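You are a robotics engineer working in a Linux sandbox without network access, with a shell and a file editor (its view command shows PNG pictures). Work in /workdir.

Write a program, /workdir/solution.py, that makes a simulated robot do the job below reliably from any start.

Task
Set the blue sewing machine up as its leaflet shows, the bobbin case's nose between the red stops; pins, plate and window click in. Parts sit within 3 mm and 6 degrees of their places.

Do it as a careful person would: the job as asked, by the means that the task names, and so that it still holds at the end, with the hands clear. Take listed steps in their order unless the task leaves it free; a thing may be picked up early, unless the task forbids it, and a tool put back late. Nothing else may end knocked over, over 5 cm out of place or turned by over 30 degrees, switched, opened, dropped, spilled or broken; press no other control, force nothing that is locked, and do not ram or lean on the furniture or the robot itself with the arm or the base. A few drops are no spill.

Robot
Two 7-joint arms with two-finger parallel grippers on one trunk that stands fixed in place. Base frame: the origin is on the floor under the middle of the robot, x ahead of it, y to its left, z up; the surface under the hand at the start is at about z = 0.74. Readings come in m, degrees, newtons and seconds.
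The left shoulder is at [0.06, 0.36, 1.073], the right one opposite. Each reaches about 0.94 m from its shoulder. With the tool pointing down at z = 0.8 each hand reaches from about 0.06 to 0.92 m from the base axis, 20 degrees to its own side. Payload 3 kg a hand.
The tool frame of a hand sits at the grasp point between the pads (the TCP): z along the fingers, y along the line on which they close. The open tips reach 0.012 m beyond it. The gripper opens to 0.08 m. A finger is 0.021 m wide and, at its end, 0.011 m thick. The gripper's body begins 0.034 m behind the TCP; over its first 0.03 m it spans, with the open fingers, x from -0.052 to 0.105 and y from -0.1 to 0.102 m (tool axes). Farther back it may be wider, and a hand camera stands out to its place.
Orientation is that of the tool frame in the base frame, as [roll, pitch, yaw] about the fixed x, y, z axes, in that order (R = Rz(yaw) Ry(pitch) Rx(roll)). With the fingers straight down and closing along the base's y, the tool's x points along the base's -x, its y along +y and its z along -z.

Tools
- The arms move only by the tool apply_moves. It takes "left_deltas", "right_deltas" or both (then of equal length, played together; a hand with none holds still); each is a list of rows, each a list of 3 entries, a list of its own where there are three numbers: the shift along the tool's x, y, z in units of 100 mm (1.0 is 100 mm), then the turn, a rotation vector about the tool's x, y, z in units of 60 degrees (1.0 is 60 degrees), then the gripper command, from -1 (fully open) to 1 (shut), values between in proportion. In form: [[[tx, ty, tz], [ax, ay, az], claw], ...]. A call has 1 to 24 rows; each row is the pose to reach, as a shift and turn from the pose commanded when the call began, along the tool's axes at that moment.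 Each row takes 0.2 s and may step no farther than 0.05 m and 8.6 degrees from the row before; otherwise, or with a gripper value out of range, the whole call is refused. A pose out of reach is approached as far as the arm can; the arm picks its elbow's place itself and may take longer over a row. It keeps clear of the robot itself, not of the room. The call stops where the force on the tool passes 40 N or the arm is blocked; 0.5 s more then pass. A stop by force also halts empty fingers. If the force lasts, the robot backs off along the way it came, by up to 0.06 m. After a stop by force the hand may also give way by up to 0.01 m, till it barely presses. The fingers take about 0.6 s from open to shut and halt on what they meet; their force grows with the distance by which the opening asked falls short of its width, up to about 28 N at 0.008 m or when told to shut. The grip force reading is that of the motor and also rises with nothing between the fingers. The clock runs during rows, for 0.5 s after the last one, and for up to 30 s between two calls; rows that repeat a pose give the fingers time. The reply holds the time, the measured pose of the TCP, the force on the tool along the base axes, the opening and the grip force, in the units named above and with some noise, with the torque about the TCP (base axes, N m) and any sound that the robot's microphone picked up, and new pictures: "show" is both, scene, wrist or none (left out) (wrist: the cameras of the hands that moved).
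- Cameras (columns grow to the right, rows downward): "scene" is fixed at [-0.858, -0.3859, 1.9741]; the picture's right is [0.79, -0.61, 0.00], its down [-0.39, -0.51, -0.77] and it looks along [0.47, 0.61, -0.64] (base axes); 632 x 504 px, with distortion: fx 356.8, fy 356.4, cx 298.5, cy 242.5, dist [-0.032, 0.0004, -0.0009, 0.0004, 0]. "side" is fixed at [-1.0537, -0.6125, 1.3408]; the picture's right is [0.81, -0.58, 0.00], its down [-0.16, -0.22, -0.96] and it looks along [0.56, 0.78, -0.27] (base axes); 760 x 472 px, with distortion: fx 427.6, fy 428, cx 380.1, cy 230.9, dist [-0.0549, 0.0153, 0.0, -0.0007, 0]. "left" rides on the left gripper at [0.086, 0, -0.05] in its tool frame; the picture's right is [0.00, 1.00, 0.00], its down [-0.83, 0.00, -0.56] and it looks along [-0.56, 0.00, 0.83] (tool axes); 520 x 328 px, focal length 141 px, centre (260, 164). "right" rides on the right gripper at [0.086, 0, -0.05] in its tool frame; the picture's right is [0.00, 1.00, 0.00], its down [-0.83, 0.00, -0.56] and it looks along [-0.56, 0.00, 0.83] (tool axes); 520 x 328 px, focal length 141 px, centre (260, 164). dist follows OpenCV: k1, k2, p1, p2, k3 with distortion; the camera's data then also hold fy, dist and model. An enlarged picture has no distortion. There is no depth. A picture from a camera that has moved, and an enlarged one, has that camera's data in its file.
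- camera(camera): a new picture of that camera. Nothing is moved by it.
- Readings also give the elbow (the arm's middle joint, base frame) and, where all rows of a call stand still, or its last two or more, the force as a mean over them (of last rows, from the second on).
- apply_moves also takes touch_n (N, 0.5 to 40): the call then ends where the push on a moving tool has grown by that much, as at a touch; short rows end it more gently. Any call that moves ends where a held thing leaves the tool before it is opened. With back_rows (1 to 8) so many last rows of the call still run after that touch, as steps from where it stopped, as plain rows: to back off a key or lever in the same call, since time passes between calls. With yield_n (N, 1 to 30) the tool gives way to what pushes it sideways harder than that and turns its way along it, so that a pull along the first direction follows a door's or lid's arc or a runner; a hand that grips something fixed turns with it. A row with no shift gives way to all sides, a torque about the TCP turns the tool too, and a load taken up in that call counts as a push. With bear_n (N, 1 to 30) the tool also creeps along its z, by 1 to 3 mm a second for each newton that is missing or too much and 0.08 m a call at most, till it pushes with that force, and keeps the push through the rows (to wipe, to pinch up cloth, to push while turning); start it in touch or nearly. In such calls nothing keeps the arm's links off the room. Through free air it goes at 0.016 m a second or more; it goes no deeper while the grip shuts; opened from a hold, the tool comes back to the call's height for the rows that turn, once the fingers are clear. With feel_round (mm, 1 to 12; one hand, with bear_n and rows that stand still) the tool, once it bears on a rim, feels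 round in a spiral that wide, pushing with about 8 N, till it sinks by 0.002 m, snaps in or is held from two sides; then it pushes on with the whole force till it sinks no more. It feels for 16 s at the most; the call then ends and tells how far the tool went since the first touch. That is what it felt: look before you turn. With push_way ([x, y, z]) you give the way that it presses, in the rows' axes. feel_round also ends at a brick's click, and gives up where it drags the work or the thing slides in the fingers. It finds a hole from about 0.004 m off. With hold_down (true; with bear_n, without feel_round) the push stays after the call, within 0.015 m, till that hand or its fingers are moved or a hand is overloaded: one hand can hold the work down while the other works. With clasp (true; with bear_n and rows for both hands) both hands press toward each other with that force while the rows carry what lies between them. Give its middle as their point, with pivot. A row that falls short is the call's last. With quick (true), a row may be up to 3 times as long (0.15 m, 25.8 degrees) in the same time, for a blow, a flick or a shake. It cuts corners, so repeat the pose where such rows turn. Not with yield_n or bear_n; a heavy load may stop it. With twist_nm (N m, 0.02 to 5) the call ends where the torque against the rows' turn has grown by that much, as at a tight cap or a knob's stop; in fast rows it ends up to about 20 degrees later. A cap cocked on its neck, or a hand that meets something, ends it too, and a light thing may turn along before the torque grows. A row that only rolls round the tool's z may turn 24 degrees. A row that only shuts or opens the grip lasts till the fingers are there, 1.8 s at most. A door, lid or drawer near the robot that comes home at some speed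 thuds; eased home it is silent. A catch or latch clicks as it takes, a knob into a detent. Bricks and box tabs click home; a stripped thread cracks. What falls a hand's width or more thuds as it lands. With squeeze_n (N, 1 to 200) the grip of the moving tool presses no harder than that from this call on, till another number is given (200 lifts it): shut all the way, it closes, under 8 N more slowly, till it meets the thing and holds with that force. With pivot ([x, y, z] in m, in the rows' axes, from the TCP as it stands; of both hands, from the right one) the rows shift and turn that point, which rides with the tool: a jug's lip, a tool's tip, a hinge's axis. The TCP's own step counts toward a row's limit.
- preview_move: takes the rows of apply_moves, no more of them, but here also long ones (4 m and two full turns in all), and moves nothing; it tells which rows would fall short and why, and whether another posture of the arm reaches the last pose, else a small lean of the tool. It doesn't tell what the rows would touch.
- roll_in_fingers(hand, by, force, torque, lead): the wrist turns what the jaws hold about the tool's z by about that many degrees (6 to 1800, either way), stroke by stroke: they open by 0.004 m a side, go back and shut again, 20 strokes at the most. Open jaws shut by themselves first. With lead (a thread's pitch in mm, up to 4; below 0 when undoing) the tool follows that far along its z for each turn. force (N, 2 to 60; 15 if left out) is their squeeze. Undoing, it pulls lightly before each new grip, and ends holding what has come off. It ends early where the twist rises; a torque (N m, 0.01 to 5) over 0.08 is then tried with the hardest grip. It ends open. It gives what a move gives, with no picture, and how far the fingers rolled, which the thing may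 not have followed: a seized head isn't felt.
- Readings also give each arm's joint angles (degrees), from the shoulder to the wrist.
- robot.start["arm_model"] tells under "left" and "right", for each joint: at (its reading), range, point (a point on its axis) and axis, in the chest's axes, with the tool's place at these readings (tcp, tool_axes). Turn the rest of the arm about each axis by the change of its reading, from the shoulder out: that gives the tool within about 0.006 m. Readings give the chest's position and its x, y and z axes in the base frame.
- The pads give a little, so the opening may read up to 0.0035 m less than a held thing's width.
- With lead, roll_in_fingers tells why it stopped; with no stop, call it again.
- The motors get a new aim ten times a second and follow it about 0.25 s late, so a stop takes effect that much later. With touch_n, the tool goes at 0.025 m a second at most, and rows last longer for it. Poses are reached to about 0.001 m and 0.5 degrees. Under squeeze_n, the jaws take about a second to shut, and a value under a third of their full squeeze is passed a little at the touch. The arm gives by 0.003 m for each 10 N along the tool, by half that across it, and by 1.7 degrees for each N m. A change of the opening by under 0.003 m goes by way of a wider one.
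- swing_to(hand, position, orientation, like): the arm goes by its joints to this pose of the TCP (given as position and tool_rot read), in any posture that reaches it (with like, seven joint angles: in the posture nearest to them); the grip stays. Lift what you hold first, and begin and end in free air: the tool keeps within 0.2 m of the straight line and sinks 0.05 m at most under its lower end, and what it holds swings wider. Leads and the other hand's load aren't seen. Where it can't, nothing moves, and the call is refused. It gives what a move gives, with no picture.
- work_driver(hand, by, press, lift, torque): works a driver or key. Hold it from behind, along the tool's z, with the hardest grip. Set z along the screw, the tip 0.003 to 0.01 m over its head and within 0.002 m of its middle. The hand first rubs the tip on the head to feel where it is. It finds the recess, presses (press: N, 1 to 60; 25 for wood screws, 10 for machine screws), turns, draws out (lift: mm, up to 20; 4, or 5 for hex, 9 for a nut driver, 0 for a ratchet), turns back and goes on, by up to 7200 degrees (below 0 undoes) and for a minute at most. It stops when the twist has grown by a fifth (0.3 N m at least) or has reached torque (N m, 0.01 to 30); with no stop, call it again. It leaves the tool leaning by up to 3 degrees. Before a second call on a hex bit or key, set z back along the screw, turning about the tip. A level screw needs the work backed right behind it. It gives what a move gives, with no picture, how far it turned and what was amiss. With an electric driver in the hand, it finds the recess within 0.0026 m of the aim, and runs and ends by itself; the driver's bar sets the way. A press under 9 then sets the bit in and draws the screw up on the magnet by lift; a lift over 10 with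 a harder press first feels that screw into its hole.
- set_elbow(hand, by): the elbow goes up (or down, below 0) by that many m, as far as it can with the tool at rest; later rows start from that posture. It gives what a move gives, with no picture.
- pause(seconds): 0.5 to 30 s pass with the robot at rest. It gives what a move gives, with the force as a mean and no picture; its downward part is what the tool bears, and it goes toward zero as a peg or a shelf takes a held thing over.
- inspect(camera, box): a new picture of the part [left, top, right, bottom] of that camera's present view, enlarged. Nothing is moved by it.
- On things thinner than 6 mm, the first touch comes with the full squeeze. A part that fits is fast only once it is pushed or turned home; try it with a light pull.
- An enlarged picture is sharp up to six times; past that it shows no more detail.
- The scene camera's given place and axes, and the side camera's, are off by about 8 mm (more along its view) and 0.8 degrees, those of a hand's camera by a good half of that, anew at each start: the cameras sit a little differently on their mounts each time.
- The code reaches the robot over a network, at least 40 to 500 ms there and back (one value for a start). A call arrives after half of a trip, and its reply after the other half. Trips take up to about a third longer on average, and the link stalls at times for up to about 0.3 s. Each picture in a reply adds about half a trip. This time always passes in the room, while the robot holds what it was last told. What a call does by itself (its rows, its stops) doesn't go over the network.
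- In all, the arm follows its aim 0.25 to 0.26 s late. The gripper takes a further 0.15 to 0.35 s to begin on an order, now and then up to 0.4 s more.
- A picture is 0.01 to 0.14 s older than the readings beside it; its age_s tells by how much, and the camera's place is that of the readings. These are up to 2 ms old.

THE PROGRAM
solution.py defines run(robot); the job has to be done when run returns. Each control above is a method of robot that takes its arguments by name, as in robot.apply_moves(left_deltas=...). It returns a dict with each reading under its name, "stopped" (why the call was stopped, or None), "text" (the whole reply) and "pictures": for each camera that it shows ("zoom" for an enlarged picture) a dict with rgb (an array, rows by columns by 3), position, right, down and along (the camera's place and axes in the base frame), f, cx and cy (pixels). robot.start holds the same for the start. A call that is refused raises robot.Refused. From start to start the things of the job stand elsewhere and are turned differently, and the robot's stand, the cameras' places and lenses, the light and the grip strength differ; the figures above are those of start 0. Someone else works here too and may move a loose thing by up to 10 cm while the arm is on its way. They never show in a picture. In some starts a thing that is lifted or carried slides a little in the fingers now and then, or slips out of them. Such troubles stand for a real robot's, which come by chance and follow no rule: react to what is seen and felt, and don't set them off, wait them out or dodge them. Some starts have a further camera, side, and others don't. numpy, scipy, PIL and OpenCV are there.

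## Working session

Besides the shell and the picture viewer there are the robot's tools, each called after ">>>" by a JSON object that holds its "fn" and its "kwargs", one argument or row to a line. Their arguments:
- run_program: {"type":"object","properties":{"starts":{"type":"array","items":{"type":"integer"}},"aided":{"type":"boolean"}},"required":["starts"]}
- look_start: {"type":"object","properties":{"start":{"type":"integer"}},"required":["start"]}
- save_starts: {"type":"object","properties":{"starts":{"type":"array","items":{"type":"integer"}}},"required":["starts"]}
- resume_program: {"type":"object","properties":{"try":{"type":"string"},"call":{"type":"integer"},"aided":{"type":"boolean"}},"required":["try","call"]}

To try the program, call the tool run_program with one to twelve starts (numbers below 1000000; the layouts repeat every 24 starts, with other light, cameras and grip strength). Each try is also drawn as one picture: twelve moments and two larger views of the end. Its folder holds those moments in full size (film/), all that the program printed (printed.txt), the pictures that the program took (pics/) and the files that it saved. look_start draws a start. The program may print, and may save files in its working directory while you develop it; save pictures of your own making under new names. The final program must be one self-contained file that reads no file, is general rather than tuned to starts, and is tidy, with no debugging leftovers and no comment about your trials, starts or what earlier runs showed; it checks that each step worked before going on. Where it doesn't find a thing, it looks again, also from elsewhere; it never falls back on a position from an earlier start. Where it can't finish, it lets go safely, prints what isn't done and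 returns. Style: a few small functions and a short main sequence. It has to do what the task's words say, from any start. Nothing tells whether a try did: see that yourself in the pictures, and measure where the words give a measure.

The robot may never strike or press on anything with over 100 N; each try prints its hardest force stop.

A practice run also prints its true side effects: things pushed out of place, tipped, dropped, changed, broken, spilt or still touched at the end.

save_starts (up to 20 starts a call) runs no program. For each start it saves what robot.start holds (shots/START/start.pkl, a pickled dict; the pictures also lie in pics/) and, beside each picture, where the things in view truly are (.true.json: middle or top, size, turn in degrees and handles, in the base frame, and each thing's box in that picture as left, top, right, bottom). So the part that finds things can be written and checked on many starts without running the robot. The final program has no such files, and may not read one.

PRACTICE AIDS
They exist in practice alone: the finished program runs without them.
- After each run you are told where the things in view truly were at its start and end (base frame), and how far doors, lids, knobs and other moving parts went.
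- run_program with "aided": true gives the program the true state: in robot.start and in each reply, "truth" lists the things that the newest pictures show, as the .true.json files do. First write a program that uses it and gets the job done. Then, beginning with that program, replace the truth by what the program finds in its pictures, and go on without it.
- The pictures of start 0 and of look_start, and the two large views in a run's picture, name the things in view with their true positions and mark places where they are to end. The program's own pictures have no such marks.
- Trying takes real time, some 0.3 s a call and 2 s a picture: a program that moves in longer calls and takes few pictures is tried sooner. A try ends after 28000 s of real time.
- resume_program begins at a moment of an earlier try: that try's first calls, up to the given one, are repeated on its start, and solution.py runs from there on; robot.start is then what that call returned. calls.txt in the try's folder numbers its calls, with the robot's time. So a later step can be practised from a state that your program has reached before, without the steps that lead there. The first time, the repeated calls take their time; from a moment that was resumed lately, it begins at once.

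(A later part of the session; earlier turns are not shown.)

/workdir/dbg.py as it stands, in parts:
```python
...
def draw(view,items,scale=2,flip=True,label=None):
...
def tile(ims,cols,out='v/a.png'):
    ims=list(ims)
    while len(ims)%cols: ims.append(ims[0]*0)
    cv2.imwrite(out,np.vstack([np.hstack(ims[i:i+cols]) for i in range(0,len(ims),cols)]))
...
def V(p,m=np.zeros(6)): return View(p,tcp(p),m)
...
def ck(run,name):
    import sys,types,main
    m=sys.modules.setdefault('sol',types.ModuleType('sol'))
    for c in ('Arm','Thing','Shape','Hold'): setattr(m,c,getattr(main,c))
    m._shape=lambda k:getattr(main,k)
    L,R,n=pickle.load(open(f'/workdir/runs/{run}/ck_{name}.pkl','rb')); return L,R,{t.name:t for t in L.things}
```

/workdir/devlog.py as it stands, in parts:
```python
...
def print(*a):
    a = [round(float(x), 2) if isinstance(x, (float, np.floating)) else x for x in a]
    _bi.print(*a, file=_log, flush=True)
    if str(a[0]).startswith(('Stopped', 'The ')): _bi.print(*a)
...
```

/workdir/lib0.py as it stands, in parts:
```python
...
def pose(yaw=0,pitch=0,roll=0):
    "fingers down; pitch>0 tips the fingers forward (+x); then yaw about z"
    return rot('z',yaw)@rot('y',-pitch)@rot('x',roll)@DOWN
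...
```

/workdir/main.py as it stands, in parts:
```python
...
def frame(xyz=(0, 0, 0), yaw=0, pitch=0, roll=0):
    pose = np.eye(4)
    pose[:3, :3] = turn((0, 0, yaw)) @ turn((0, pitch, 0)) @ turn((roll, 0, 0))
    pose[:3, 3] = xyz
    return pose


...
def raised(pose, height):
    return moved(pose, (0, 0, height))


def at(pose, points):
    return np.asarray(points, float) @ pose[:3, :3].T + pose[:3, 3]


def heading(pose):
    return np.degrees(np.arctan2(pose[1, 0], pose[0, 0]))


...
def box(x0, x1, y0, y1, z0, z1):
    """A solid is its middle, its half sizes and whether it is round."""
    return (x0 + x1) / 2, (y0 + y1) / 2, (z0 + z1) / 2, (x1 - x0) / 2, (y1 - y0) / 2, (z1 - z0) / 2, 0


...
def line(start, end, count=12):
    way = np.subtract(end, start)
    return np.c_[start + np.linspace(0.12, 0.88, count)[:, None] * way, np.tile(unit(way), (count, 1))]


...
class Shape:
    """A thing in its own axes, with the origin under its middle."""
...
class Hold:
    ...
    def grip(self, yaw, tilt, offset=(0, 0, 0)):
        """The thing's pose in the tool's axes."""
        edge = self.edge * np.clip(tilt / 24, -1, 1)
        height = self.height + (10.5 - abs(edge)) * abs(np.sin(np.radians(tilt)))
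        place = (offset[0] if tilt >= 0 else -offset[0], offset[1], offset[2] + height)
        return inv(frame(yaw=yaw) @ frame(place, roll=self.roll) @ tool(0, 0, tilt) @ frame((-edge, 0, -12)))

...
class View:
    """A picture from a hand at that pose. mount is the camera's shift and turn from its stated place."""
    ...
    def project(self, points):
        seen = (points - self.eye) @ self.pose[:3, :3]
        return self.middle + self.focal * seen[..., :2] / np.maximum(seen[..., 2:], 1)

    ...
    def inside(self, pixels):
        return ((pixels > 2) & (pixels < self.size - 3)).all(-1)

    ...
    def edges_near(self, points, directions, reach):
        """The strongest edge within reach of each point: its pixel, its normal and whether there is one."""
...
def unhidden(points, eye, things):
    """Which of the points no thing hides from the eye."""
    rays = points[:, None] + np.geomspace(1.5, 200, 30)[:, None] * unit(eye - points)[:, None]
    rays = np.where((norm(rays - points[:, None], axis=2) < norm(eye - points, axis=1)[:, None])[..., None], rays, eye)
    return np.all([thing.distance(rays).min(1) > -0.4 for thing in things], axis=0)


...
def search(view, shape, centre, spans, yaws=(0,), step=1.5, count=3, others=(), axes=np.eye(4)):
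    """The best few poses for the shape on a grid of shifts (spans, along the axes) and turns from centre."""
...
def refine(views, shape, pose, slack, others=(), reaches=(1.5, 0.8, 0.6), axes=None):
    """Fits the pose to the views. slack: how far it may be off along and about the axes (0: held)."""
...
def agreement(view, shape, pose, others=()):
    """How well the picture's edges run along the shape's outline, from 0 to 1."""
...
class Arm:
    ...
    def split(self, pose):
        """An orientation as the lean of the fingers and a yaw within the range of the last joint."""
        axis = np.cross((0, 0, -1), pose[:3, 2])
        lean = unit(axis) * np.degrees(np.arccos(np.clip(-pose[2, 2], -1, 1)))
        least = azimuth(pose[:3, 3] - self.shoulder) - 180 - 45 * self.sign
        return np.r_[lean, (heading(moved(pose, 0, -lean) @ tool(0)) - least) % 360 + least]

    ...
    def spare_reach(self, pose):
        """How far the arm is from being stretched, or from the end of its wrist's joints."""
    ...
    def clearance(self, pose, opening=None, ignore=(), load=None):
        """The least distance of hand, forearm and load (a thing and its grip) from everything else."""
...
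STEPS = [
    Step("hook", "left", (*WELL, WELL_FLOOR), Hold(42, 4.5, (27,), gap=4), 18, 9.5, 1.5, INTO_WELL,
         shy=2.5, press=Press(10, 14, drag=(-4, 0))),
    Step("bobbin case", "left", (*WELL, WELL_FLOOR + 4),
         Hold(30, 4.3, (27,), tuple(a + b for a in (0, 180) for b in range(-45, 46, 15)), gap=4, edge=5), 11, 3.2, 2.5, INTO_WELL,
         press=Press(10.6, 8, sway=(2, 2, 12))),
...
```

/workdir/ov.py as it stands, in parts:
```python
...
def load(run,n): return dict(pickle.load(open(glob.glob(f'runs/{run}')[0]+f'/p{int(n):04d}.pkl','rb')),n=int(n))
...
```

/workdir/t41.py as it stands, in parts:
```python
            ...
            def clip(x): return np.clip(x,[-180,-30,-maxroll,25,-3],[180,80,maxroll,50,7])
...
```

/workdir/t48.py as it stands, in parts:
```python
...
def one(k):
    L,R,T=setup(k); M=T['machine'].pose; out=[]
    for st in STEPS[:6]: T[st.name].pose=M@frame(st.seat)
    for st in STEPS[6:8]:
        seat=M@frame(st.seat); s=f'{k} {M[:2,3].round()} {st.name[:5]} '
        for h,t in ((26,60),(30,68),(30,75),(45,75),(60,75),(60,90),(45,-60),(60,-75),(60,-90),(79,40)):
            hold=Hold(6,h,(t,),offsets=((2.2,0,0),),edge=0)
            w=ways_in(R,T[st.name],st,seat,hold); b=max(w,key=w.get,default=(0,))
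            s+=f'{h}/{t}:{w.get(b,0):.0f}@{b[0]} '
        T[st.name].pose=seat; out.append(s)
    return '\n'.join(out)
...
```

```bash
cd /workdir && grep -n "" runs/068_start193/log.txt | grep -v "pic$" | sed -n '1,30p' | cut -c1-200; echo; awk '/== attachment/,0' runs/068_start193/log.txt | grep -v pic$ | head -30 | cut -c1-220; sed -n '190,205p' runs/068_start193/calls.txt | cut -c1-250; cat ov.py; cat dbg.py
```

```text
9:  mount 7 of 7 0.07
10:  mount 7 of 7 0.07
11:  mount 7 of 7 0.07
12:right 7 [ 3.93  1.08  1.62  0.69 -0.24  0.48] [ 657.85 -299.96  740.  ] 0.0
17:spot felt 0.94[ 30. 419.  15.] 0.92[ 27. 346.  15.] 0.87[ 33. 418.  15.]
25:  mount 7 of 7 0.13
26:  mount 7 of 7 0.13
27:  mount 7 of 7 0.13
28:left 7 [ 2.33  3.18 -7.25 -0.24 -0.04  0.16] [693.   119.18 753.  ] 8.46
29:spot left felt 0.93[ 35. 419.  15.] 0.92[ 35. 349.  15.] 0.87[ 36. 419.  15.]
30:spot right felt 0.93[ 35. 419.  15.] 0.92[ 35. 349.  15.] 0.87[ 36. 419.  15.]
31:spot plate 0.96[ 39. 554.  16.] 0.92[ 38. 554.  16.] 0.56[ 30. 554.  16.]
32:spot plate 0.96[ 39. 554.  16.] 0.92[ 38. 554.  16.] 0.56[ 30. 554.  16.]
33:spot left felt 0.93[ 35. 419.  15.] 0.92[ 35. 349.  15.] 0.87[ 36. 419.  15.]
34:spot right felt 0.92[ 35. 349.  15.] 0.85[ 34. 349.  15.] 0.81[ 34. 349.  15.]
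35:spot cone 0.95[-103.  588.   48.] 0.65[-101.  591.   48.] 0.45[-107.  582.   48.]
36:spot attachment 0.89[130. 510.  26.] 0.58[139. 510.  26.] 0.51[115. 509.  26.]
37:spot pin block 0.74[116. 318.  11.] 0.42[142. 347.  11.]
38:spot bobbin case 0.85[-63. 329.   6.] 0.78[-65. 333.   6.] 0.67[-63. 333.   6.]
39:spot window 0.96[ 36. 474.  18.] 0.78[ 37. 474.  18.]
40:spot wound bobbin 0.86[-105.  461.    6.]
41:spot hook 0.83[-123.  251.    6.] 0.56[-66. 332.   6.] 0.54[-59. 332.   6.]
42:spot bare bobbin 0.86[-105.  461.    6.] 0.78[-85. 509.   6.] 0.72[-137.  404.    6.]
43:spot spool holder 0.86[-138.  405.    6.] 0.66[-61. 329.   6.] 0.65[-65. 326.   6.]
44:spot spool 0.86[174. 171.  28.] 0.56[170. 174.  28.] 0.48[-131.  251.   28.]
45:spot window 0.96[ 36. 474.  18.] 0.78[ 37. 474.  18.]
46:spot cone 0.95[-103.  588.   48.] 0.65[-101.  591.   48.] 0.45[-107.  582.   48.]
47:spot attachment 0.89[130. 510.  26.] 0.58[139. 510.  26.] 0.51[115. 509.  26.]
48:spot wound bobbin 0.86[-105.  461.    6.]
49:spot spool holder 0.86[-138.  405.    6.] 0.66[-61. 329.   6.] 0.65[-65. 326.   6.]

== attachment: call 192, clock 298, cpu 45
  left way (270, 0, (30, 0, 0)) 12.0 (270, 0, (30, 0, 0)) 12
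  measure attachment [-0.11 -0.21  0.  ] -0.0 0.73
   [198] stopped in row 10 (left hand): touch
Trying again: the fingers met something above the attachment.
spot attachment 0.82[147. 567.  26.] 0.56[135. 566.  26.] 0.45[147. 558.  26.]
  measure attachment [ 0.39 -0.17  0.  ] 0.1 0.84
  left way (270, 10, (40, 0, 0)) 11.4 (270, 10, (40, 0, 0)) 12
  measure attachment [ 0.26 -0.12  0.  ] -0.1 0.73
   [213] stopped in row 3 (left hand): touch
Trying again: the fingers met something above the attachment.
spot attachment 0.97[146. 567.  26.] 0.52[136. 566.  26.] 0.47[145. 579.  26.]
  measure attachment [ 1.5  -0.16  0.  ] 0.1 0.83
  left way (90, 0, (30, 0, 0)) 8.0 (270, 0, (30, 0, 0)) 12
  measure attachment [-0.2  0.   0. ] -0.1 0.74
   [227] stopped in row 6 (left hand): touch
Trying again: the fingers met something above the attachment.
spot attachment 0.96[146. 567.  26.] 0.64[138. 566.  26.] 0.50[156. 566.  26.]
  measure attachment [1.41 0.07 0.  ] 0.1 0.85
  left way (90, 10, (40, 0, 0)) 7.0 (270, 10, (40, 0, 0)) 12
  measure attachment [-0.61 -0.29  0.  ] 0.1 0.74
   [241] stopped in row 4 (left hand): touch
Trying again: the fingers met something above the attachment.
spot attachment 0.93[147. 567.  26.] 0.66[137. 566.  26.] 0.46[147. 554.  26.]
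  measure attachment [ 0.52 -0.33  0.  ] 0.3 0.87
  left way (270, 0, (30, 0, 0)) 11.6 (270, 0, (30, 0, 0)) 12
  measure attachment [ 0.26 -0.38  0.  ] 0.1 0.73
   [255] stopped in row 5 (left hand): touch
Trying again: the fingers met something above the attachment.
spot attachment 0.92[147. 567.  26.] 0.66[138. 566.  26.] 0.47[145. 579.  26.]
190 293.9 s apply_moves
191 297.1 s apply_moves
192 298.3 s apply_moves
193 298.7 s preview_move
194 303.3 s apply_moves
195 303.4 s inspect
196 303.9 s preview_move
197 305.5 s apply_moves
198 308.0 s apply_moves
199 309.7 s apply_moves
200 309.9 s preview_move
201 313.7 s apply_moves
202 313.9 s preview_move
203 316.7 s apply_moves
204 316.8 s inspect
205 319.4 s preview_move
"ov.py run:n:thing ... : crops with the noted pose (green) and, for held things, the best fit (magenta)"
import sys
from dbg import *
import main
SH=dict(PARTS,**{'left pin':PIN,'right pin':PIN})
def load(run,n): return dict(pickle.load(open(glob.glob(f'runs/{run}')[0]+f'/p{int(n):04d}.pkl','rb')),n=int(n))
def pads_of(p):
    half=1000*p['rep'][p['cam']+'_gripper_width']/2+.5
    return [Thing("", Shape([box(-9, 9, half, half + 15, -34, 12), box(-9, 9, -half - 15, -half, -34, 12)]), tcp(p))]
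def paint(v,items,label,scale=1.0):
    im=np.clip(v.rgb*min(2,150/np.percentile(v.rgb,90)),0,255).astype(np.uint8)[...,::-1]
    im=cv2.resize(im,None,fx=scale,fy=scale,interpolation=cv2.INTER_CUBIC)
    for (shape,pose,oth),c in zip(items,((0,255,0),(255,0,255),(0,255,255))):
        for u,w in (v.project(at(pose,outline(v,shape,pose,oth)[:,:3]))+.5)*scale-.5:
            if abs(u)<1e4 and abs(w)<1e4: cv2.circle(im,(int(u*16),int(w*16)),12,c,-1,cv2.LINE_AA,4)
    im=im[::-1,::-1]; h,w=im.shape[:2]; im=im[:,int(w*.13):int(w*.87)].copy(); cv2.putText(im,label,(3,14),0,.5,(0,255,255),1); return im
if __name__=='__main__':
    ims=[]
    for a in sys.argv[1:]:
        run,n,*name=a.split(':'); p=load(run.replace('_','_start'),n); v=V(p,p['mount']); name=(name or [p['held']])[0]; items=[]
        if name:
            name=[k for k in SH if k.startswith(name) or k.endswith(name)][0]; sh,pose=SH[name],p['things'][name]
            if pose is None: pass
            elif p['held']==name: o=pads_of(p); items=[(sh,pose,o),(sh,best_fit(v,sh,pose,tcp(p),o),o)]
            else: items=[(sh,pose,())]
        ims.append(cv2.resize(paint(v,items,a),(385,328)))
    tile(ims,min(4,len(ims)))
"dev helpers"
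import pickle,cv2,numpy as np
from main import *
def metre_mount(f):
    m=np.load(f); return np.r_[m[:3]*1000,np.degrees(m[3:])]
def draw(view,items,scale=2,flip=True,label=None):
    im=np.clip(view.rgb,0,255).astype(np.uint8)[...,::-1]
    im=cv2.resize(im,None,fx=scale,fy=scale,interpolation=cv2.INTER_CUBIC)
    for shape,pose in items:
        e=outline(view,shape,pose)
        for u,v in (view.project(at(pose,e[:,:3]))+.5)*scale-.5:
            if abs(u)<1e4 and abs(v)<1e4: cv2.circle(im,(int(u*16),int(v*16)),12,(0,255,0),-1,cv2.LINE_AA,4)
    if flip: im=im[::-1,::-1].copy()
    if label: cv2.putText(im,label,(3,14),0,.5,(0,255,255),1)
    return im
def tile(ims,cols,out='v/a.png'):
    ims=list(ims)
    while len(ims)%cols: ims.append(ims[0]*0)
    cv2.imwrite(out,np.vstack([np.hstack(ims[i:i+cols]) for i in range(0,len(ims),cols)]))
def load_pic(run,n):
    import json,glob
    f=glob.glob(f'{run}/pics/{n:03d}_*.json')[0]
    d=json.load(open(f)); d['rgb']=cv2.imread(f[:-5]+'.png')[...,::-1]
    return d
import glob
np.set_printoptions(suppress=True,linewidth=170,precision=2)
LAY=pickle.load(open('/workdir/layouts.pkl','rb'))
def pics(run):
    return [dict(pickle.load(open(f,'rb')),n=int(f[-8:-4])) for f in sorted(glob.glob(run+'/p[0-9]*.pkl'))]
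def tcp(p):
    k=p['cam']; r,pp,y=p['rep'][k+'_tool_rot']; return frame(1000*np.array(p['rep'][k+'_position']),y,pp,r)
def V(p,m=np.zeros(6)): return View(p,tcp(p),m)
def state(name):
    import sys,types,main
    m=sys.modules.setdefault('sol',types.ModuleType('sol'))
    for c in ('Arm','Thing','Shape','Hold'): setattr(m,c,getattr(main,c))
    m._shape=lambda k:getattr(main,k)
    return pickle.load(open(f'/workdir/ck/{name}.pkl','rb'))
def ck(run,name):
    import sys,types,main
    m=sys.modules.setdefault('sol',types.ModuleType('sol'))
    for c in ('Arm','Thing','Shape','Hold'): setattr(m,c,getattr(main,c))
    m._shape=lambda k:getattr(main,k)
    L,R,n=pickle.load(open(f'/workdir/runs/{run}/ck_{name}.pkl','rb')); return L,R,{t.name:t for t in L.things}
```

View /workdir/runs/068_start193/film.png

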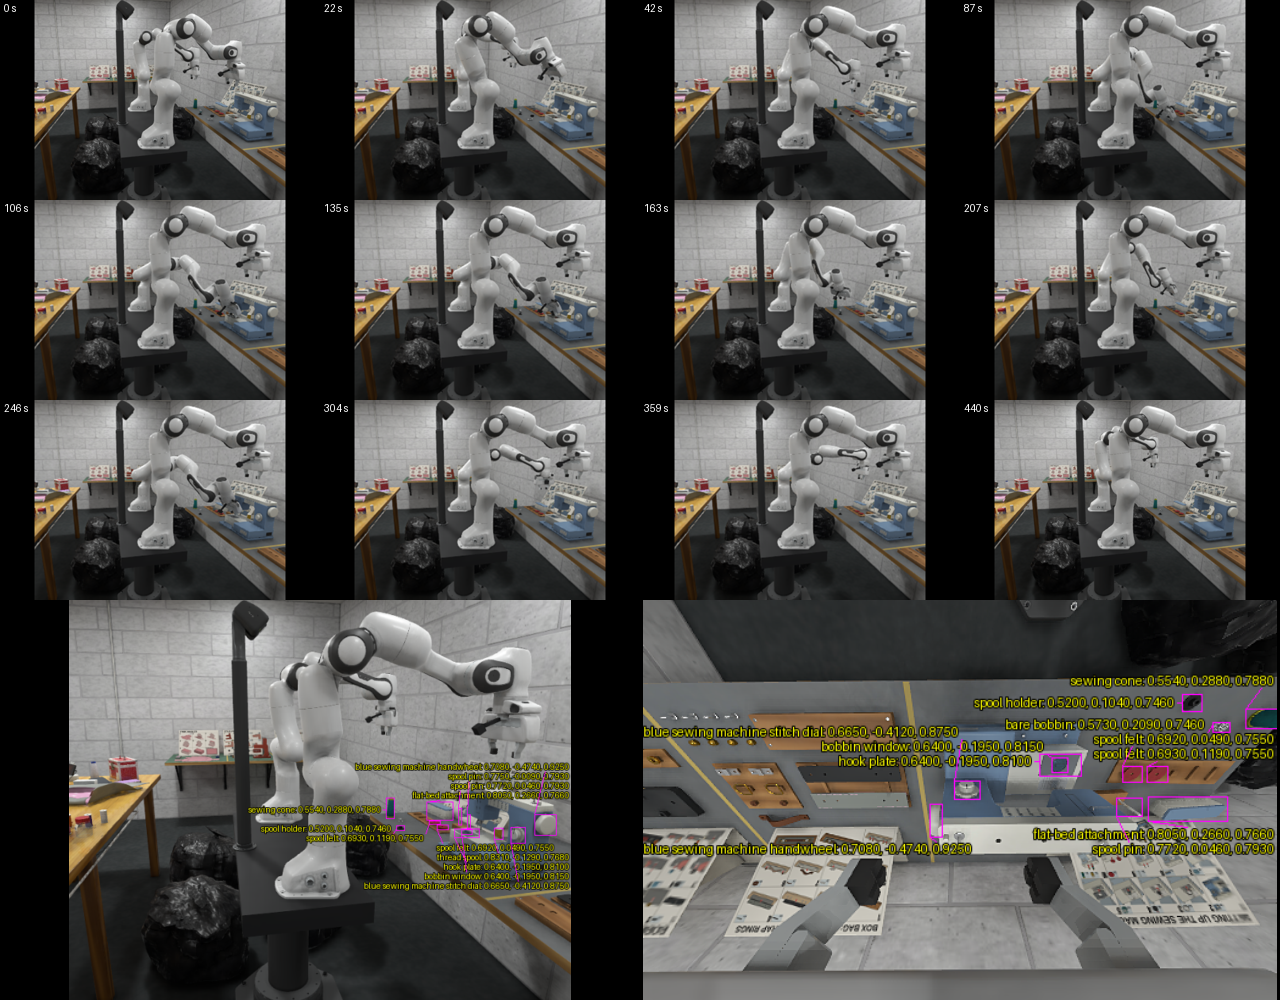

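```bash
cd /workdir && cat > t102.py <<'E'
from ov import *
for n in (195,210,224,238,252):
    p=load('068_start193',n); r=p['rep']
    print(n, r['left_position'], r['left_tool_rot'], r['left_joint angles'], r['left_elbow'], r['left_force'])
L,R,T=ck('068_start193','end')
a=T['attachment']; print(a.pose[:3,3], heading(a.pose))
st=STEPS[5]
for way in ((270,0,(30,0,0)),(270,10,(40,0,0)),(90,0,(30,0,0))):
    for flip in (0,180):
        hand=a.pose@frame(yaw=flip)@inv(st.hold.grip(*way))
        print(way,flip,hand[:3,3],L.split(hand),[round(L.spare_reach(raised(hand,h)),1) for h in (0,20,40)],[round(L.clearance(raised(hand,h),52,[a]),1) for h in (0,20,40)])
E
python3 t102.py; python3 ov.py 068_193:195:attachment 068_193:204 068_193:210:attachment 068_193:224:attachment; ls runs/068_start193/film; grep -n "leant\|rammed" runs/068_start193/*.txt | head; cat runs/068_start193/printed.txt | tail -5
```

```text
195 [0.7879, 0.1989, 0.9506] [179.9, -0.1, 92.9] [7.9, 43.0, 6.7, 72.7, -5.2, 64.5, -72.1] [0.3317, 0.3106, 1.2492] [0.4, 0.4, -0.5]
210 [0.806, 0.2699, 0.9563] [180.0, 9.9, 94.3] [-7.6, 44.2, 18.0, 72.6, -3.0, 63.1, -79.0] [0.336, 0.3734, 1.2447] [0.2, 0.3, -0.6]
224 [0.8043, 0.2762, 0.9478] [180.0, -0.2, -85.7] [12.7, 44.2, -9.2, 71.4, 7.3, 65.0, 97.3] [0.3386, 0.3138, 1.2428] [0.2, -0.9, 0.4]
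238 [0.8056, 0.2632, 0.9559] [-179.9, 9.9, -85.6] [22.0, 47.7, -19.5, 66.1, 4.9, 70.1, 100.9] [0.3345, 0.2772, 1.228] [0.3, -0.3, 0.5]
252 [0.8053, 0.2562, 0.9484] [179.9, 0.2, 94.5] [2.7, 44.9, 7.7, 69.9, -5.8, 65.5, -74.9] [0.3404, 0.3357, 1.2376] [0.2, -0.5, 0.1]
[805.46 266.54 740.  ] 4.510858436517175
(270, 0, (30, 0, 0)) 0 [807.81 236.63 794.6 ] [  0.     0.     0.   -85.49] [np.float64(45.4), np.float64(47.2), np.float64(48.5)] [np.float64(21.7), np.float64(21.7), np.float64(21.7)]
(270, 0, (30, 0, 0)) 180 [803.1  296.45 794.6 ] [ 0.    0.    0.   94.51] [np.float64(25.2), np.float64(25.2), np.float64(25.2)] [np.float64(29.5), np.float64(29.5), np.float64(29.5)]
(270, 10, (40, 0, 0)) 0 [808.63 226.29 796.24] [ -9.97  -0.79  -0.   -85.49] [np.float64(50.5), np.float64(52.5), np.float64(53.9)] [np.float64(22.0), np.float64(22.0), np.float64(22.0)]
(270, 10, (40, 0, 0)) 180 [802.28 306.79 796.24] [ 9.97  0.79  0.   94.51] [np.float64(21.5), np.float64(21.5), np.float64(21.4)] [np.float64(28.8), np.float64(28.8), np.float64(28.8)]
(90, 0, (30, 0, 0)) 0 [803.1  296.45 794.6 ] [ 0.    0.    0.   94.51] [np.float64(25.2), np.float64(25.2), np.float64(25.2)] [np.float64(29.5), np.float64(29.5), np.float64(29.5)]
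(90, 0, (30, 0, 0)) 180 [807.81 236.63 794.6 ] [  0.     0.     0.   -85.49] [np.float64(45.4), np.float64(47.2), np.float64(48.5)] [np.float64(21.7), np.float64(21.7), np.float64(21.7)]
00_0s.png
01_22s.png
02_42s.png
03_87s.png
04_106s.png
05_135s.png
06_163s.png
07_207s.png
08_246s.png
09_304s.png
10_359s.png
11_440s.png
Stopped: the attachment could not be fitted. Not fitted: attachment, right pin, left pin, left felt, right felt, spool, cone, bare bobbin, spool holder.
```

View /workdir/v/a.png

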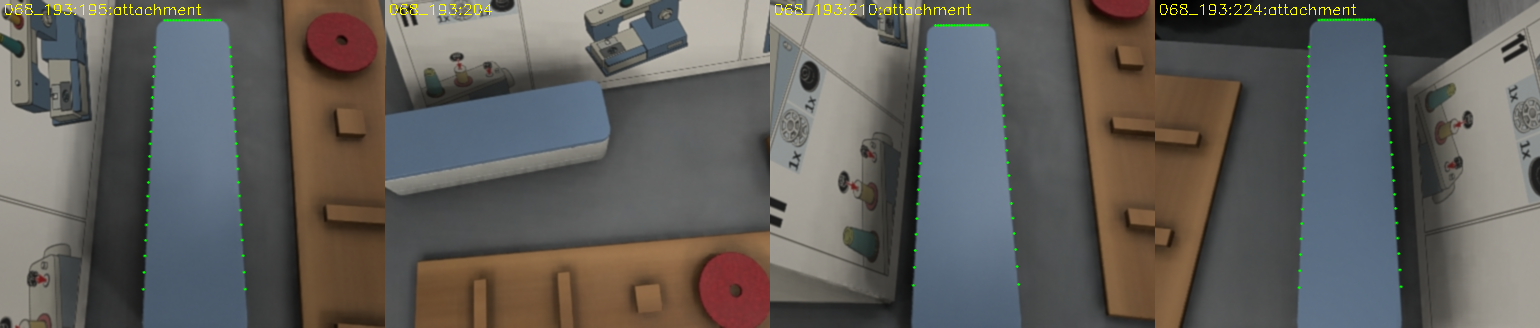

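```bash
cd /workdir && cat > t103.py <<'E'
from ov import *
import os,re
# newest run per layout
best={}
for d in sorted(glob.glob('runs/0[4-9]*_start*')):
    if os.path.exists(d+'/ck_hook.pkl'):
        best[int(d.split('start')[1])%24]=d
ims=[]
for k in sorted(best):
    d=best[k]; L,R,T=ck(d[5:],'hook'); M=T['machine'].pose
    ps=[p for p in (dict(pickle.load(open(f,'rb')),n=int(f[-8:-4])) for f in sorted(glob.glob(d+'/p[0-9]*.pkl'))[:16]) if p['cam']=='left'][:4]
    xs=np.arange(380,0,-2.);ys=np.arange(760,100,-2.)
    P=at(M,[[(x,y,0) for y in ys] for x in xs])
    im=np.zeros(P.shape,np.uint8)
    for p in (ps[1],ps[2]):
        v=V(p,L.mount); px=v.project(P); ok=v.inside(px)
        w=cv2.remap(v.rgb,px[...,0].astype(np.float32),px[...,1].astype(np.float32),cv2.INTER_LINEAR)
        im[ok]=w[ok][:,::-1]
    for x in (100,200,280): cv2.line(im,(0,(380-x)//2),(330,(380-x)//2),(0,255,0),1)
    cv2.putText(im,f'{k} {M[:2,3].round()}',(3,14),0,.45,(0,255,255),1); ims.append(im)
tile(ims,4)
E
python3 t103.py
```

```text
(no output)
```

View /workdir/v/a.png

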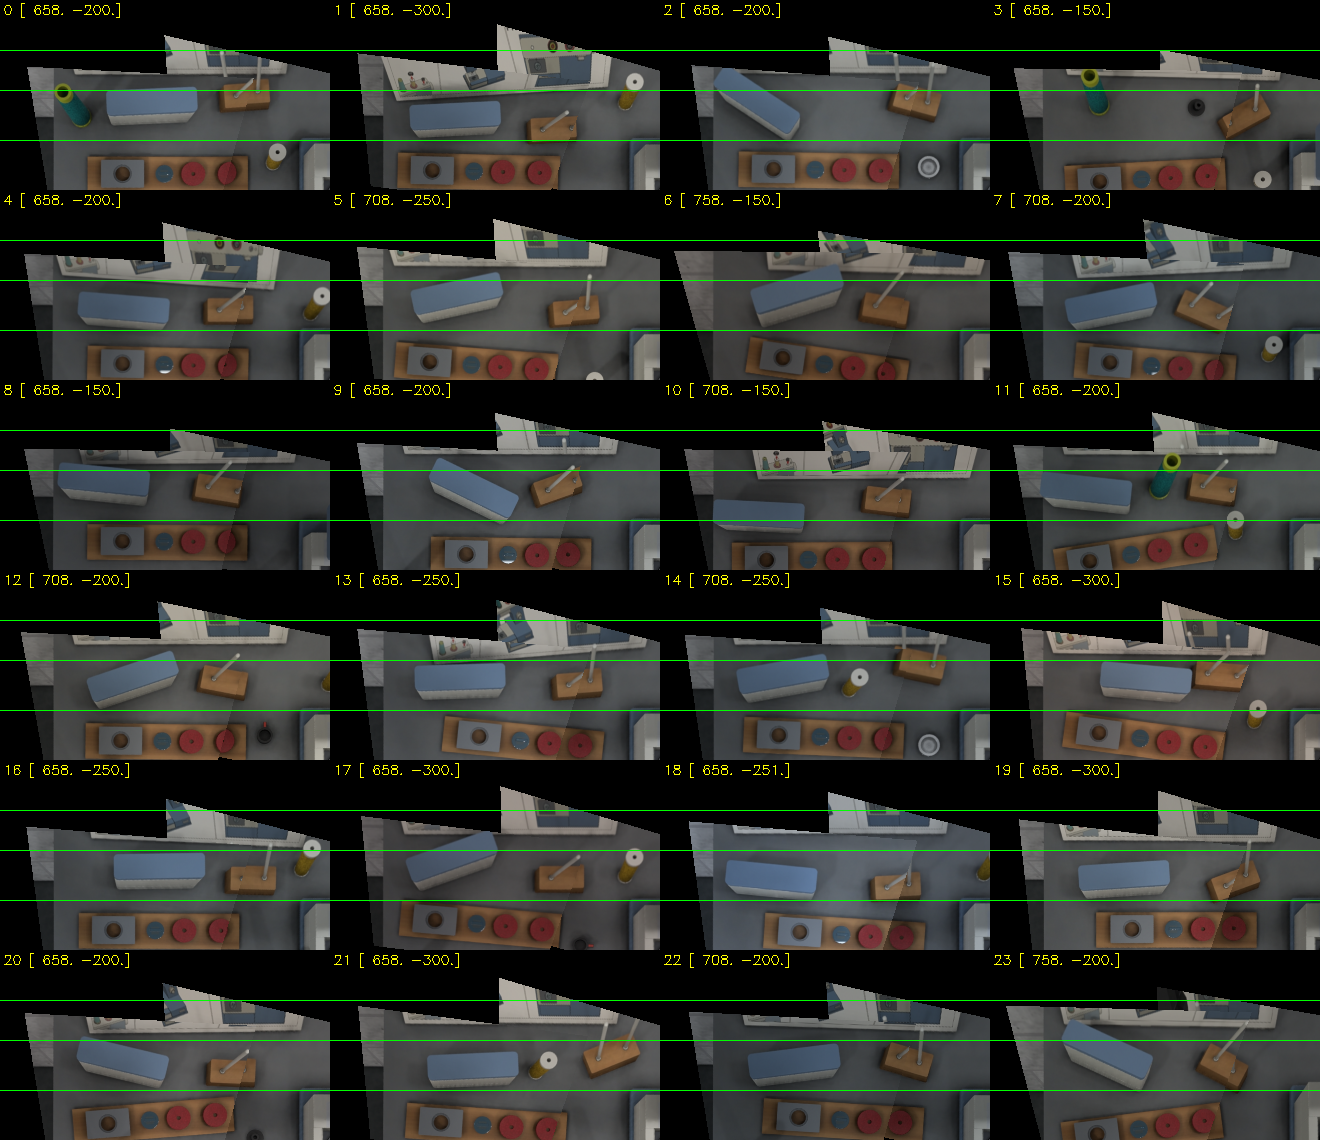

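```bash
cd /workdir && cat > t104.py <<'E'
from ov import *
d='runs/068_start193'; L,R,T=ck(d[5:],'hook'); M=T['machine'].pose
ims=[]
for n in (204,218,195,210,224,238,221,207):
    p=load('068_start193',n); v=V(p,p['mount'])
    im=np.clip(v.rgb*1.5,0,255).astype(np.uint8)[...,::-1].copy()
    for lean,c in ((10,(0,0,255)),(20,(0,255,0)),(30,(255,0,0))):
        B=M@frame((192,415,0),4,lean)
        for a,b in (((0,-215,0),(0,215,0)),((0,215,0),(0,215,300)),((0,-215,0),(0,-215,300))):
            pts=v.project(at(B,np.linspace(a,b,60)))
            for u,w in pts:
                if abs(u)<1e4 and abs(w)<1e4: cv2.circle(im,(int(u),int(w)),1,c,-1)
    ims.append(im)
tile(ims,3)
E
python3 t104.py; ls shots | head -50 | tr '\n' ' '; ls shots/1 shots/1/pics
```

```text
0 1 10 11 12 13 14 15 16 17 18 19 2 20 21 22 23 3 4 5 6 7 8 9 shots/1:
pics
start.pkl

shots/1/pics:
000_left.json
000_left.png
000_left.true.json
000_right.json
000_right.png
000_right.true.json
000_scene.json
000_scene.png
000_scene.true.json
000_side.json
000_side.png
000_side.true.json
```

View /workdir/v/a.png

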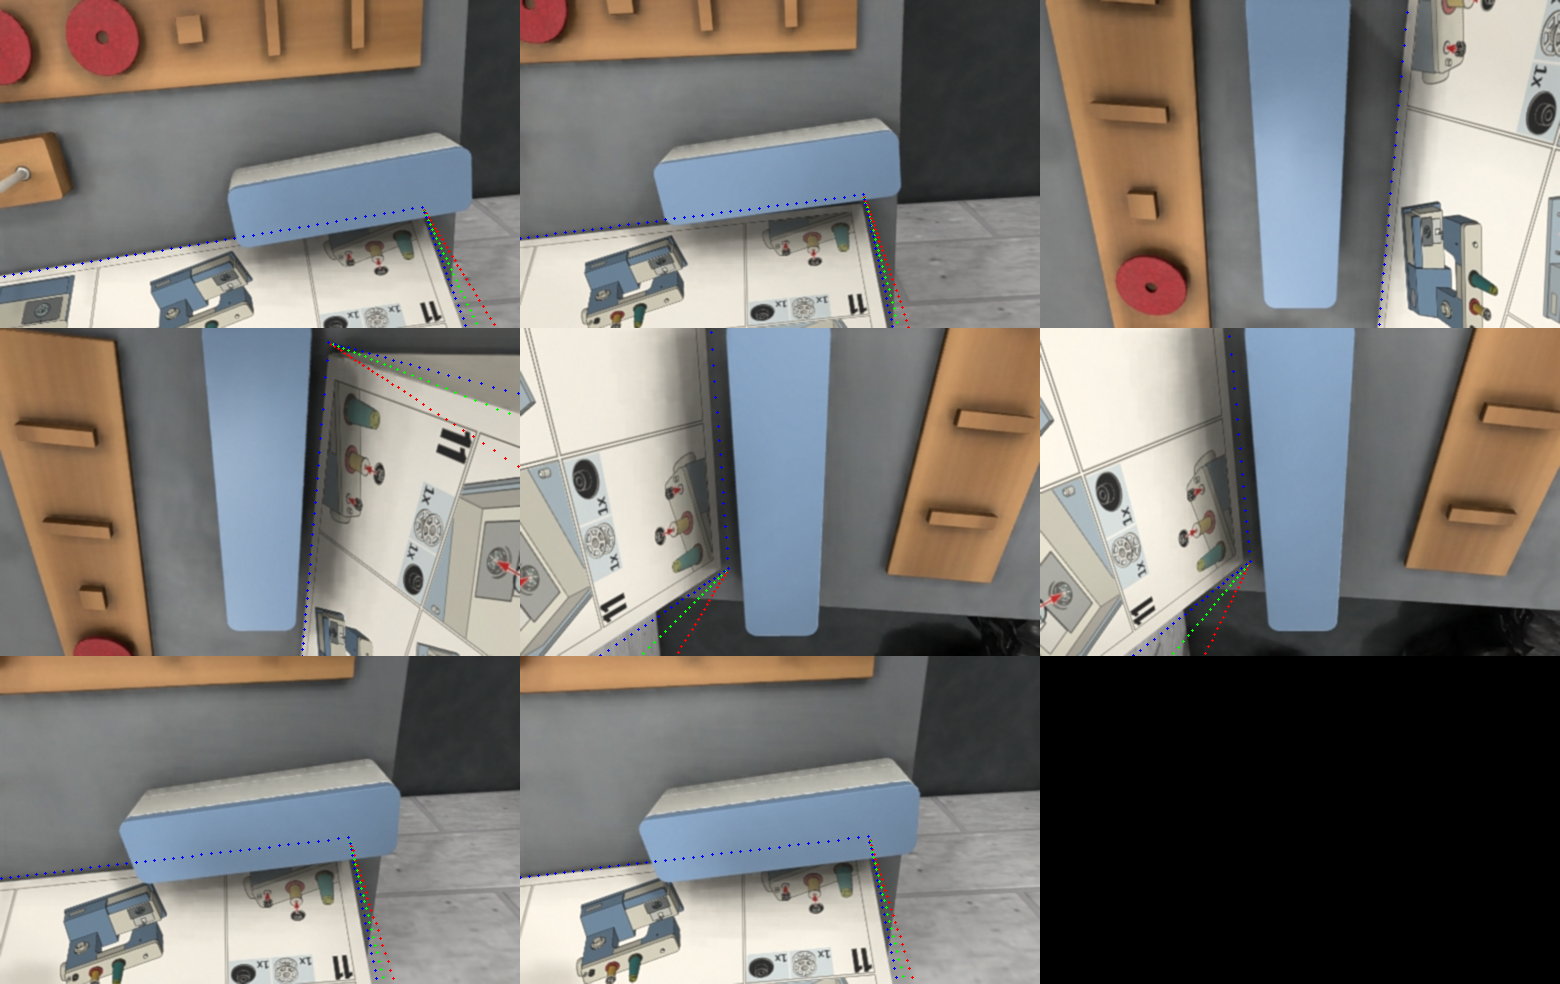

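```bash
cd /workdir && cat > t105.py <<'E'
from ov import *
import time
def shape(w,h): return Shape([box(0,150,-w,w,0,h)],[line((0,-w,0),(0,w,0),40),line((0,-w,0),(0,-w,h),16),line((0,w,0),(0,w,h),16),line((0,-w,h),(0,w,h),20)],[("light",line((0,-w,h/2),(0,w,h/2),20)[:,:3]),("light",line((0,-w,12),(0,w,12),20)[:,:3])],period=360)
ims=[]
for k in (0,1,4,6,10,17):
    s=pickle.load(open(f'shots/{k}/start.pkl','rb'))
    r,p,y=s['left_tool_rot']; hand=frame(1000*np.array(s['left_position']),y,p,r)
    v=View(s['pictures']['left'],hand,np.zeros(6))
    d=[d for d in sorted(glob.glob('runs/0[4-9]*_start*')) if int(d.split('start')[1])%24==k and glob.glob(d+'/ck_hook.pkl')][-1]
    L,R,T=ck(d[5:],'hook'); M=T['machine'].pose
    S=shape(212,300); t=time.time()
    g=search(v,S,M@frame((215,400,0),0,25),(50,80,0),range(-8,9,2),4,1)
    pose=refine([v],S,g[0],(9,9,0,0,0,2),reaches=(8,5,3)) if g else M@frame((215,400,0),0,25)
    print(k,at(inv(M),pose[:3,3]),heading(pose),agreement(v,S,pose),time.time()-t)
    ims.append(draw(v,[(S,pose)],1.5))
tile(ims,2)
E
python3 t105.py
```

```text
0 [238.99 398.4    0.  ] 0.5194697376832126 0.3874563877165809 0.08455348014831543
1 [209.57 412.52   0.  ] 4.741300472175187 0.43005913135381413 0.0760498046875
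4 [210.32 431.84   0.  ] -4.575500598486674 0.5551753350816574 0.07022500038146973
6 [223.06 328.98   0.  ] -2.374072833736087 0.5680301946278752 0.08029699325561523
10 [181.66 355.47   0.  ] -0.8483630161279262 0.2618929124273636 0.0726931095123291
17 [235.87 396.65   0.  ] 3.8411495673747997 0.47017927507058543 0.07156157493591309
```

View /workdir/v/a.png

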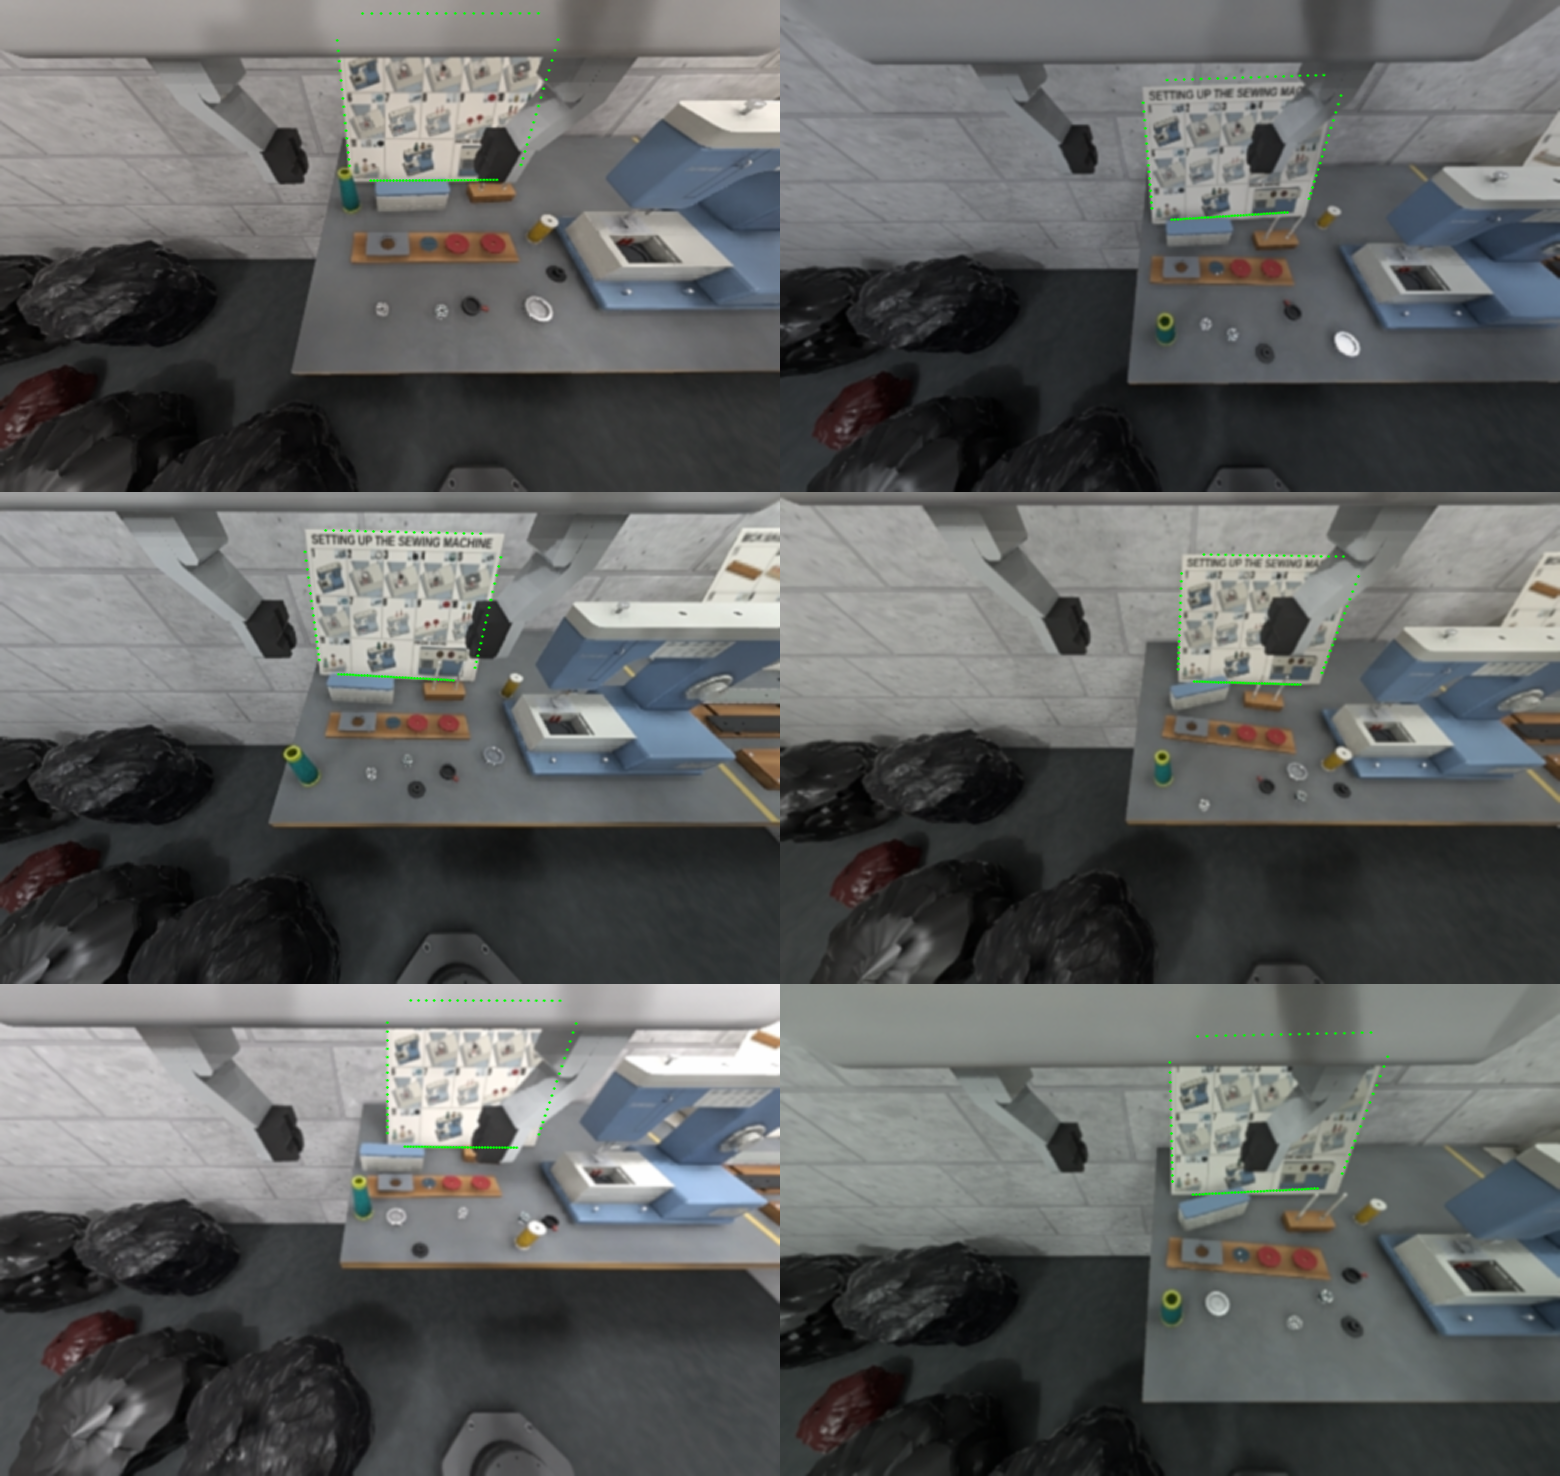

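```bash
cd /workdir && cat > t106.py <<'E'
from ov import *
# joint fit of the leaflet's lean and width from several close pictures
L,R,T=ck('068_start193','hook'); M=T['machine'].pose
vs=[V(p,p['mount']) for p in (load('068_start193',n) for n in (14,15,204,218,195,210,224,238,221,207))]
def edges(w): return np.vstack([line((0,-w-50,0),(0,w+50,0),80),line((0,-w,-30),(0,-w,300),60),line((0,w,-30),(0,w,300),60)])
x=np.array([192,415,4,25,212.,0])
def P(x): return M@frame((x[0],x[1],x[5]),x[2],x[3])
for reach in (8,4,2):
    ms=[]
    for v in vs:
        e=edges(x[4]); pts=at(P(x),e[:,:3]); px,n,f=v.edges_near(pts,e[:,3:]@P(x)[:3,:3].T,reach); f&=unhidden(pts,v.eye,[T['attachment']]) & v.inside(v.project(pts))
        ms.append((v,px,n,f))
    r=least_squares(lambda x: np.concatenate([((v.project(at(P(x),edges(x[4])[:,:3]))-px)*n).sum(1)[f] for v,px,n,f in ms]),x,loss='cauchy',f_scale=.5); x=r.x; print(x,np.median(abs(r.fun)))
E
python3 t106.py; grep -n "pic$" runs/068_start193/log.txt | sed -n '8,14p'
```

```text
8:   [25] pic
13:   [30] pic
14:   [33] pic
15:   [36] pic
16:   [39] pic
18:   [42] pic
19:   [45] picTraceback (most recent call last):
  File "/workdir/t106.py", line 4, in <module>
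    vs=[V(p,p['mount']) for p in (load('068_start193',n) for n in (14,15,204,218,195,210,224,238,221,207))]
                                 ^^^^^^^^^^^^^^^^^^^^^^^^^^^^^^^^^^^^^^^^^^^^^^^^^^^^^^^^^^^^^^^^^^^^^^^^^
  File "/workdir/t106.py", line 4, in <genexpr>
    vs=[V(p,p['mount']) for p in (load('068_start193',n) for n in (14,15,204,218,195,210,224,238,221,207))]
                                  ~~~~^^^^^^^^^^^^^^^^^^
  File "/workdir/ov.py", line 6, in load
    def load(run,n): return dict(pickle.load(open(glob.glob(f'runs/{run}')[0]+f'/p{int(n):04d}.pkl','rb')),n=int(n))
                                             ~~~~^^^^^^^^^^^^^^^^^^^^^^^^^^^^^^^^^^^^^^^^^^^^^^^^^^^^^^^^
FileNotFoundError: [Errno 2] No such file or directory: 'runs/068_start193/p0014.pkl'
```

```bash
cd /workdir && sed -i "s/vs=\[V(p,p\['mount'\])/vs=[V(p,L.mount)/; s/(14,15,204/(33,36,204/" t106.py && python3 t106.py
cat > t107.py <<'E'
from ov import *
import time,os
S=Shape([box(0,12,-212,212,0,300)],[line((0,-250,0),(0,250,0),90),line((0,-212,0),(0,-212,100)),line((0,212,0),(0,212,100))],[("light",line((0,-200,12),(0,0,12))[:,:3])],period=360)
res={}
for d in sorted(glob.glob('runs/0[5-9]*_start*')):
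    if not os.path.exists(d+'/ck_hook.pkl'): continue
    k=int(d.split('start')[1])%24
    L,R,T=ck(d[5:],'hook'); M=T['machine'].pose
    ps=[p for p in (dict(pickle.load(open(f,'rb')),n=int(f[-8:-4])) for f in sorted(glob.glob(d+'/p[0-9]*.pkl'))[:16]) if p['cam']=='left'][:4]
    if len(ps)<4: continue
    vs=[V(p,L.mount) for p in ps[1:3]]
    t=time.time()
    gs=[g for v in vs[:1] for g in search(v,S,M@frame((215,390,0),0,25),(48,80,0),range(-8,9),3,3)]
    fits=[refine(vs,S,g,(9,9,0,0,0,2),reaches=(12,5,2),axes=frame(g[:3,3])) for g in gs]
    if not fits: res.setdefault(k,[]).append('none'); continue
    pose=max(fits,key=lambda f:sum(agreement(v,S,f) for v in vs))
    x,y,_=at(inv(M),pose[:3,3])
    res.setdefault(k,[]).append(f'{x:.0f},{y:.0f},{heading(pose):.1f}:{sum(agreement(v,S,pose) for v in vs):.2f}')
for k in sorted(res): print(k,*res[k][:8])
E
python3 t107.py
```

```text
[189.64 416.04   3.6   29.37 210.19   5.5 ] 0.4334349018648355
[189.72 416.     3.6   29.75 210.2    5.35] 0.29195263750192674
[189.73 415.99   3.6   29.74 210.21   5.28] 0.23347906908818228
0 232,390,0.3:0.83 232,369,0.3:0.78
1 191,415,3.5:1.00 191,416,3.6:1.15 193,415,3.6:1.15 193,415,3.7:1.20
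2 234,381,0.3:0.66
3 224,347,-1.8:1.05
4 196,425,-4.1:1.00 195,425,-3.8:1.19 195,425,-3.9:1.13
5 229,378,-0.4:1.07 228,373,-0.4:1.05
6 216,333,-1.4:1.02
7 217,360,2.7:1.11 216,358,2.8:1.12
8 214,369,0.6:1.03
9 234,363,0.2:0.76 233,388,0.0:1.04
10 184,354,0.6:1.11
11 233,379,0.3:0.96
12 233,376,0.3:0.69 233,375,0.1:0.96 233,358,0.1:1.10 233,379,0.3:0.93 233,378,0.3:1.11
13 209,340,4.7:1.14 209,341,4.8:1.17
14 234,399,0.3:1.00 234,383,0.1:0.67 232,363,-0.0:0.73
15 212,397,-0.6:1.02
16 216,367,-2.4:1.11 215,369,-2.6:1.10 216,368,-2.3:1.12 215,368,-2.6:1.11
17 234,374,0.1:0.73 232,358,0.3:0.75 232,375,-0.1:0.75
18 235,358,0.3:0.93 233,389,0.2:1.02 234,375,0.1:0.81
19 218,377,-0.4:0.92
20 217,360,0.9:1.16
21 232,400,0.3:0.93 233,391,0.2:0.72 235,379,-0.5:0.51
22 222,336,-1.4:1.01 224,370,-1.7:1.11
23 228,375,-1.0:0.91 228,375,-1.0:0.94 228,387,-1.1:0.90
```

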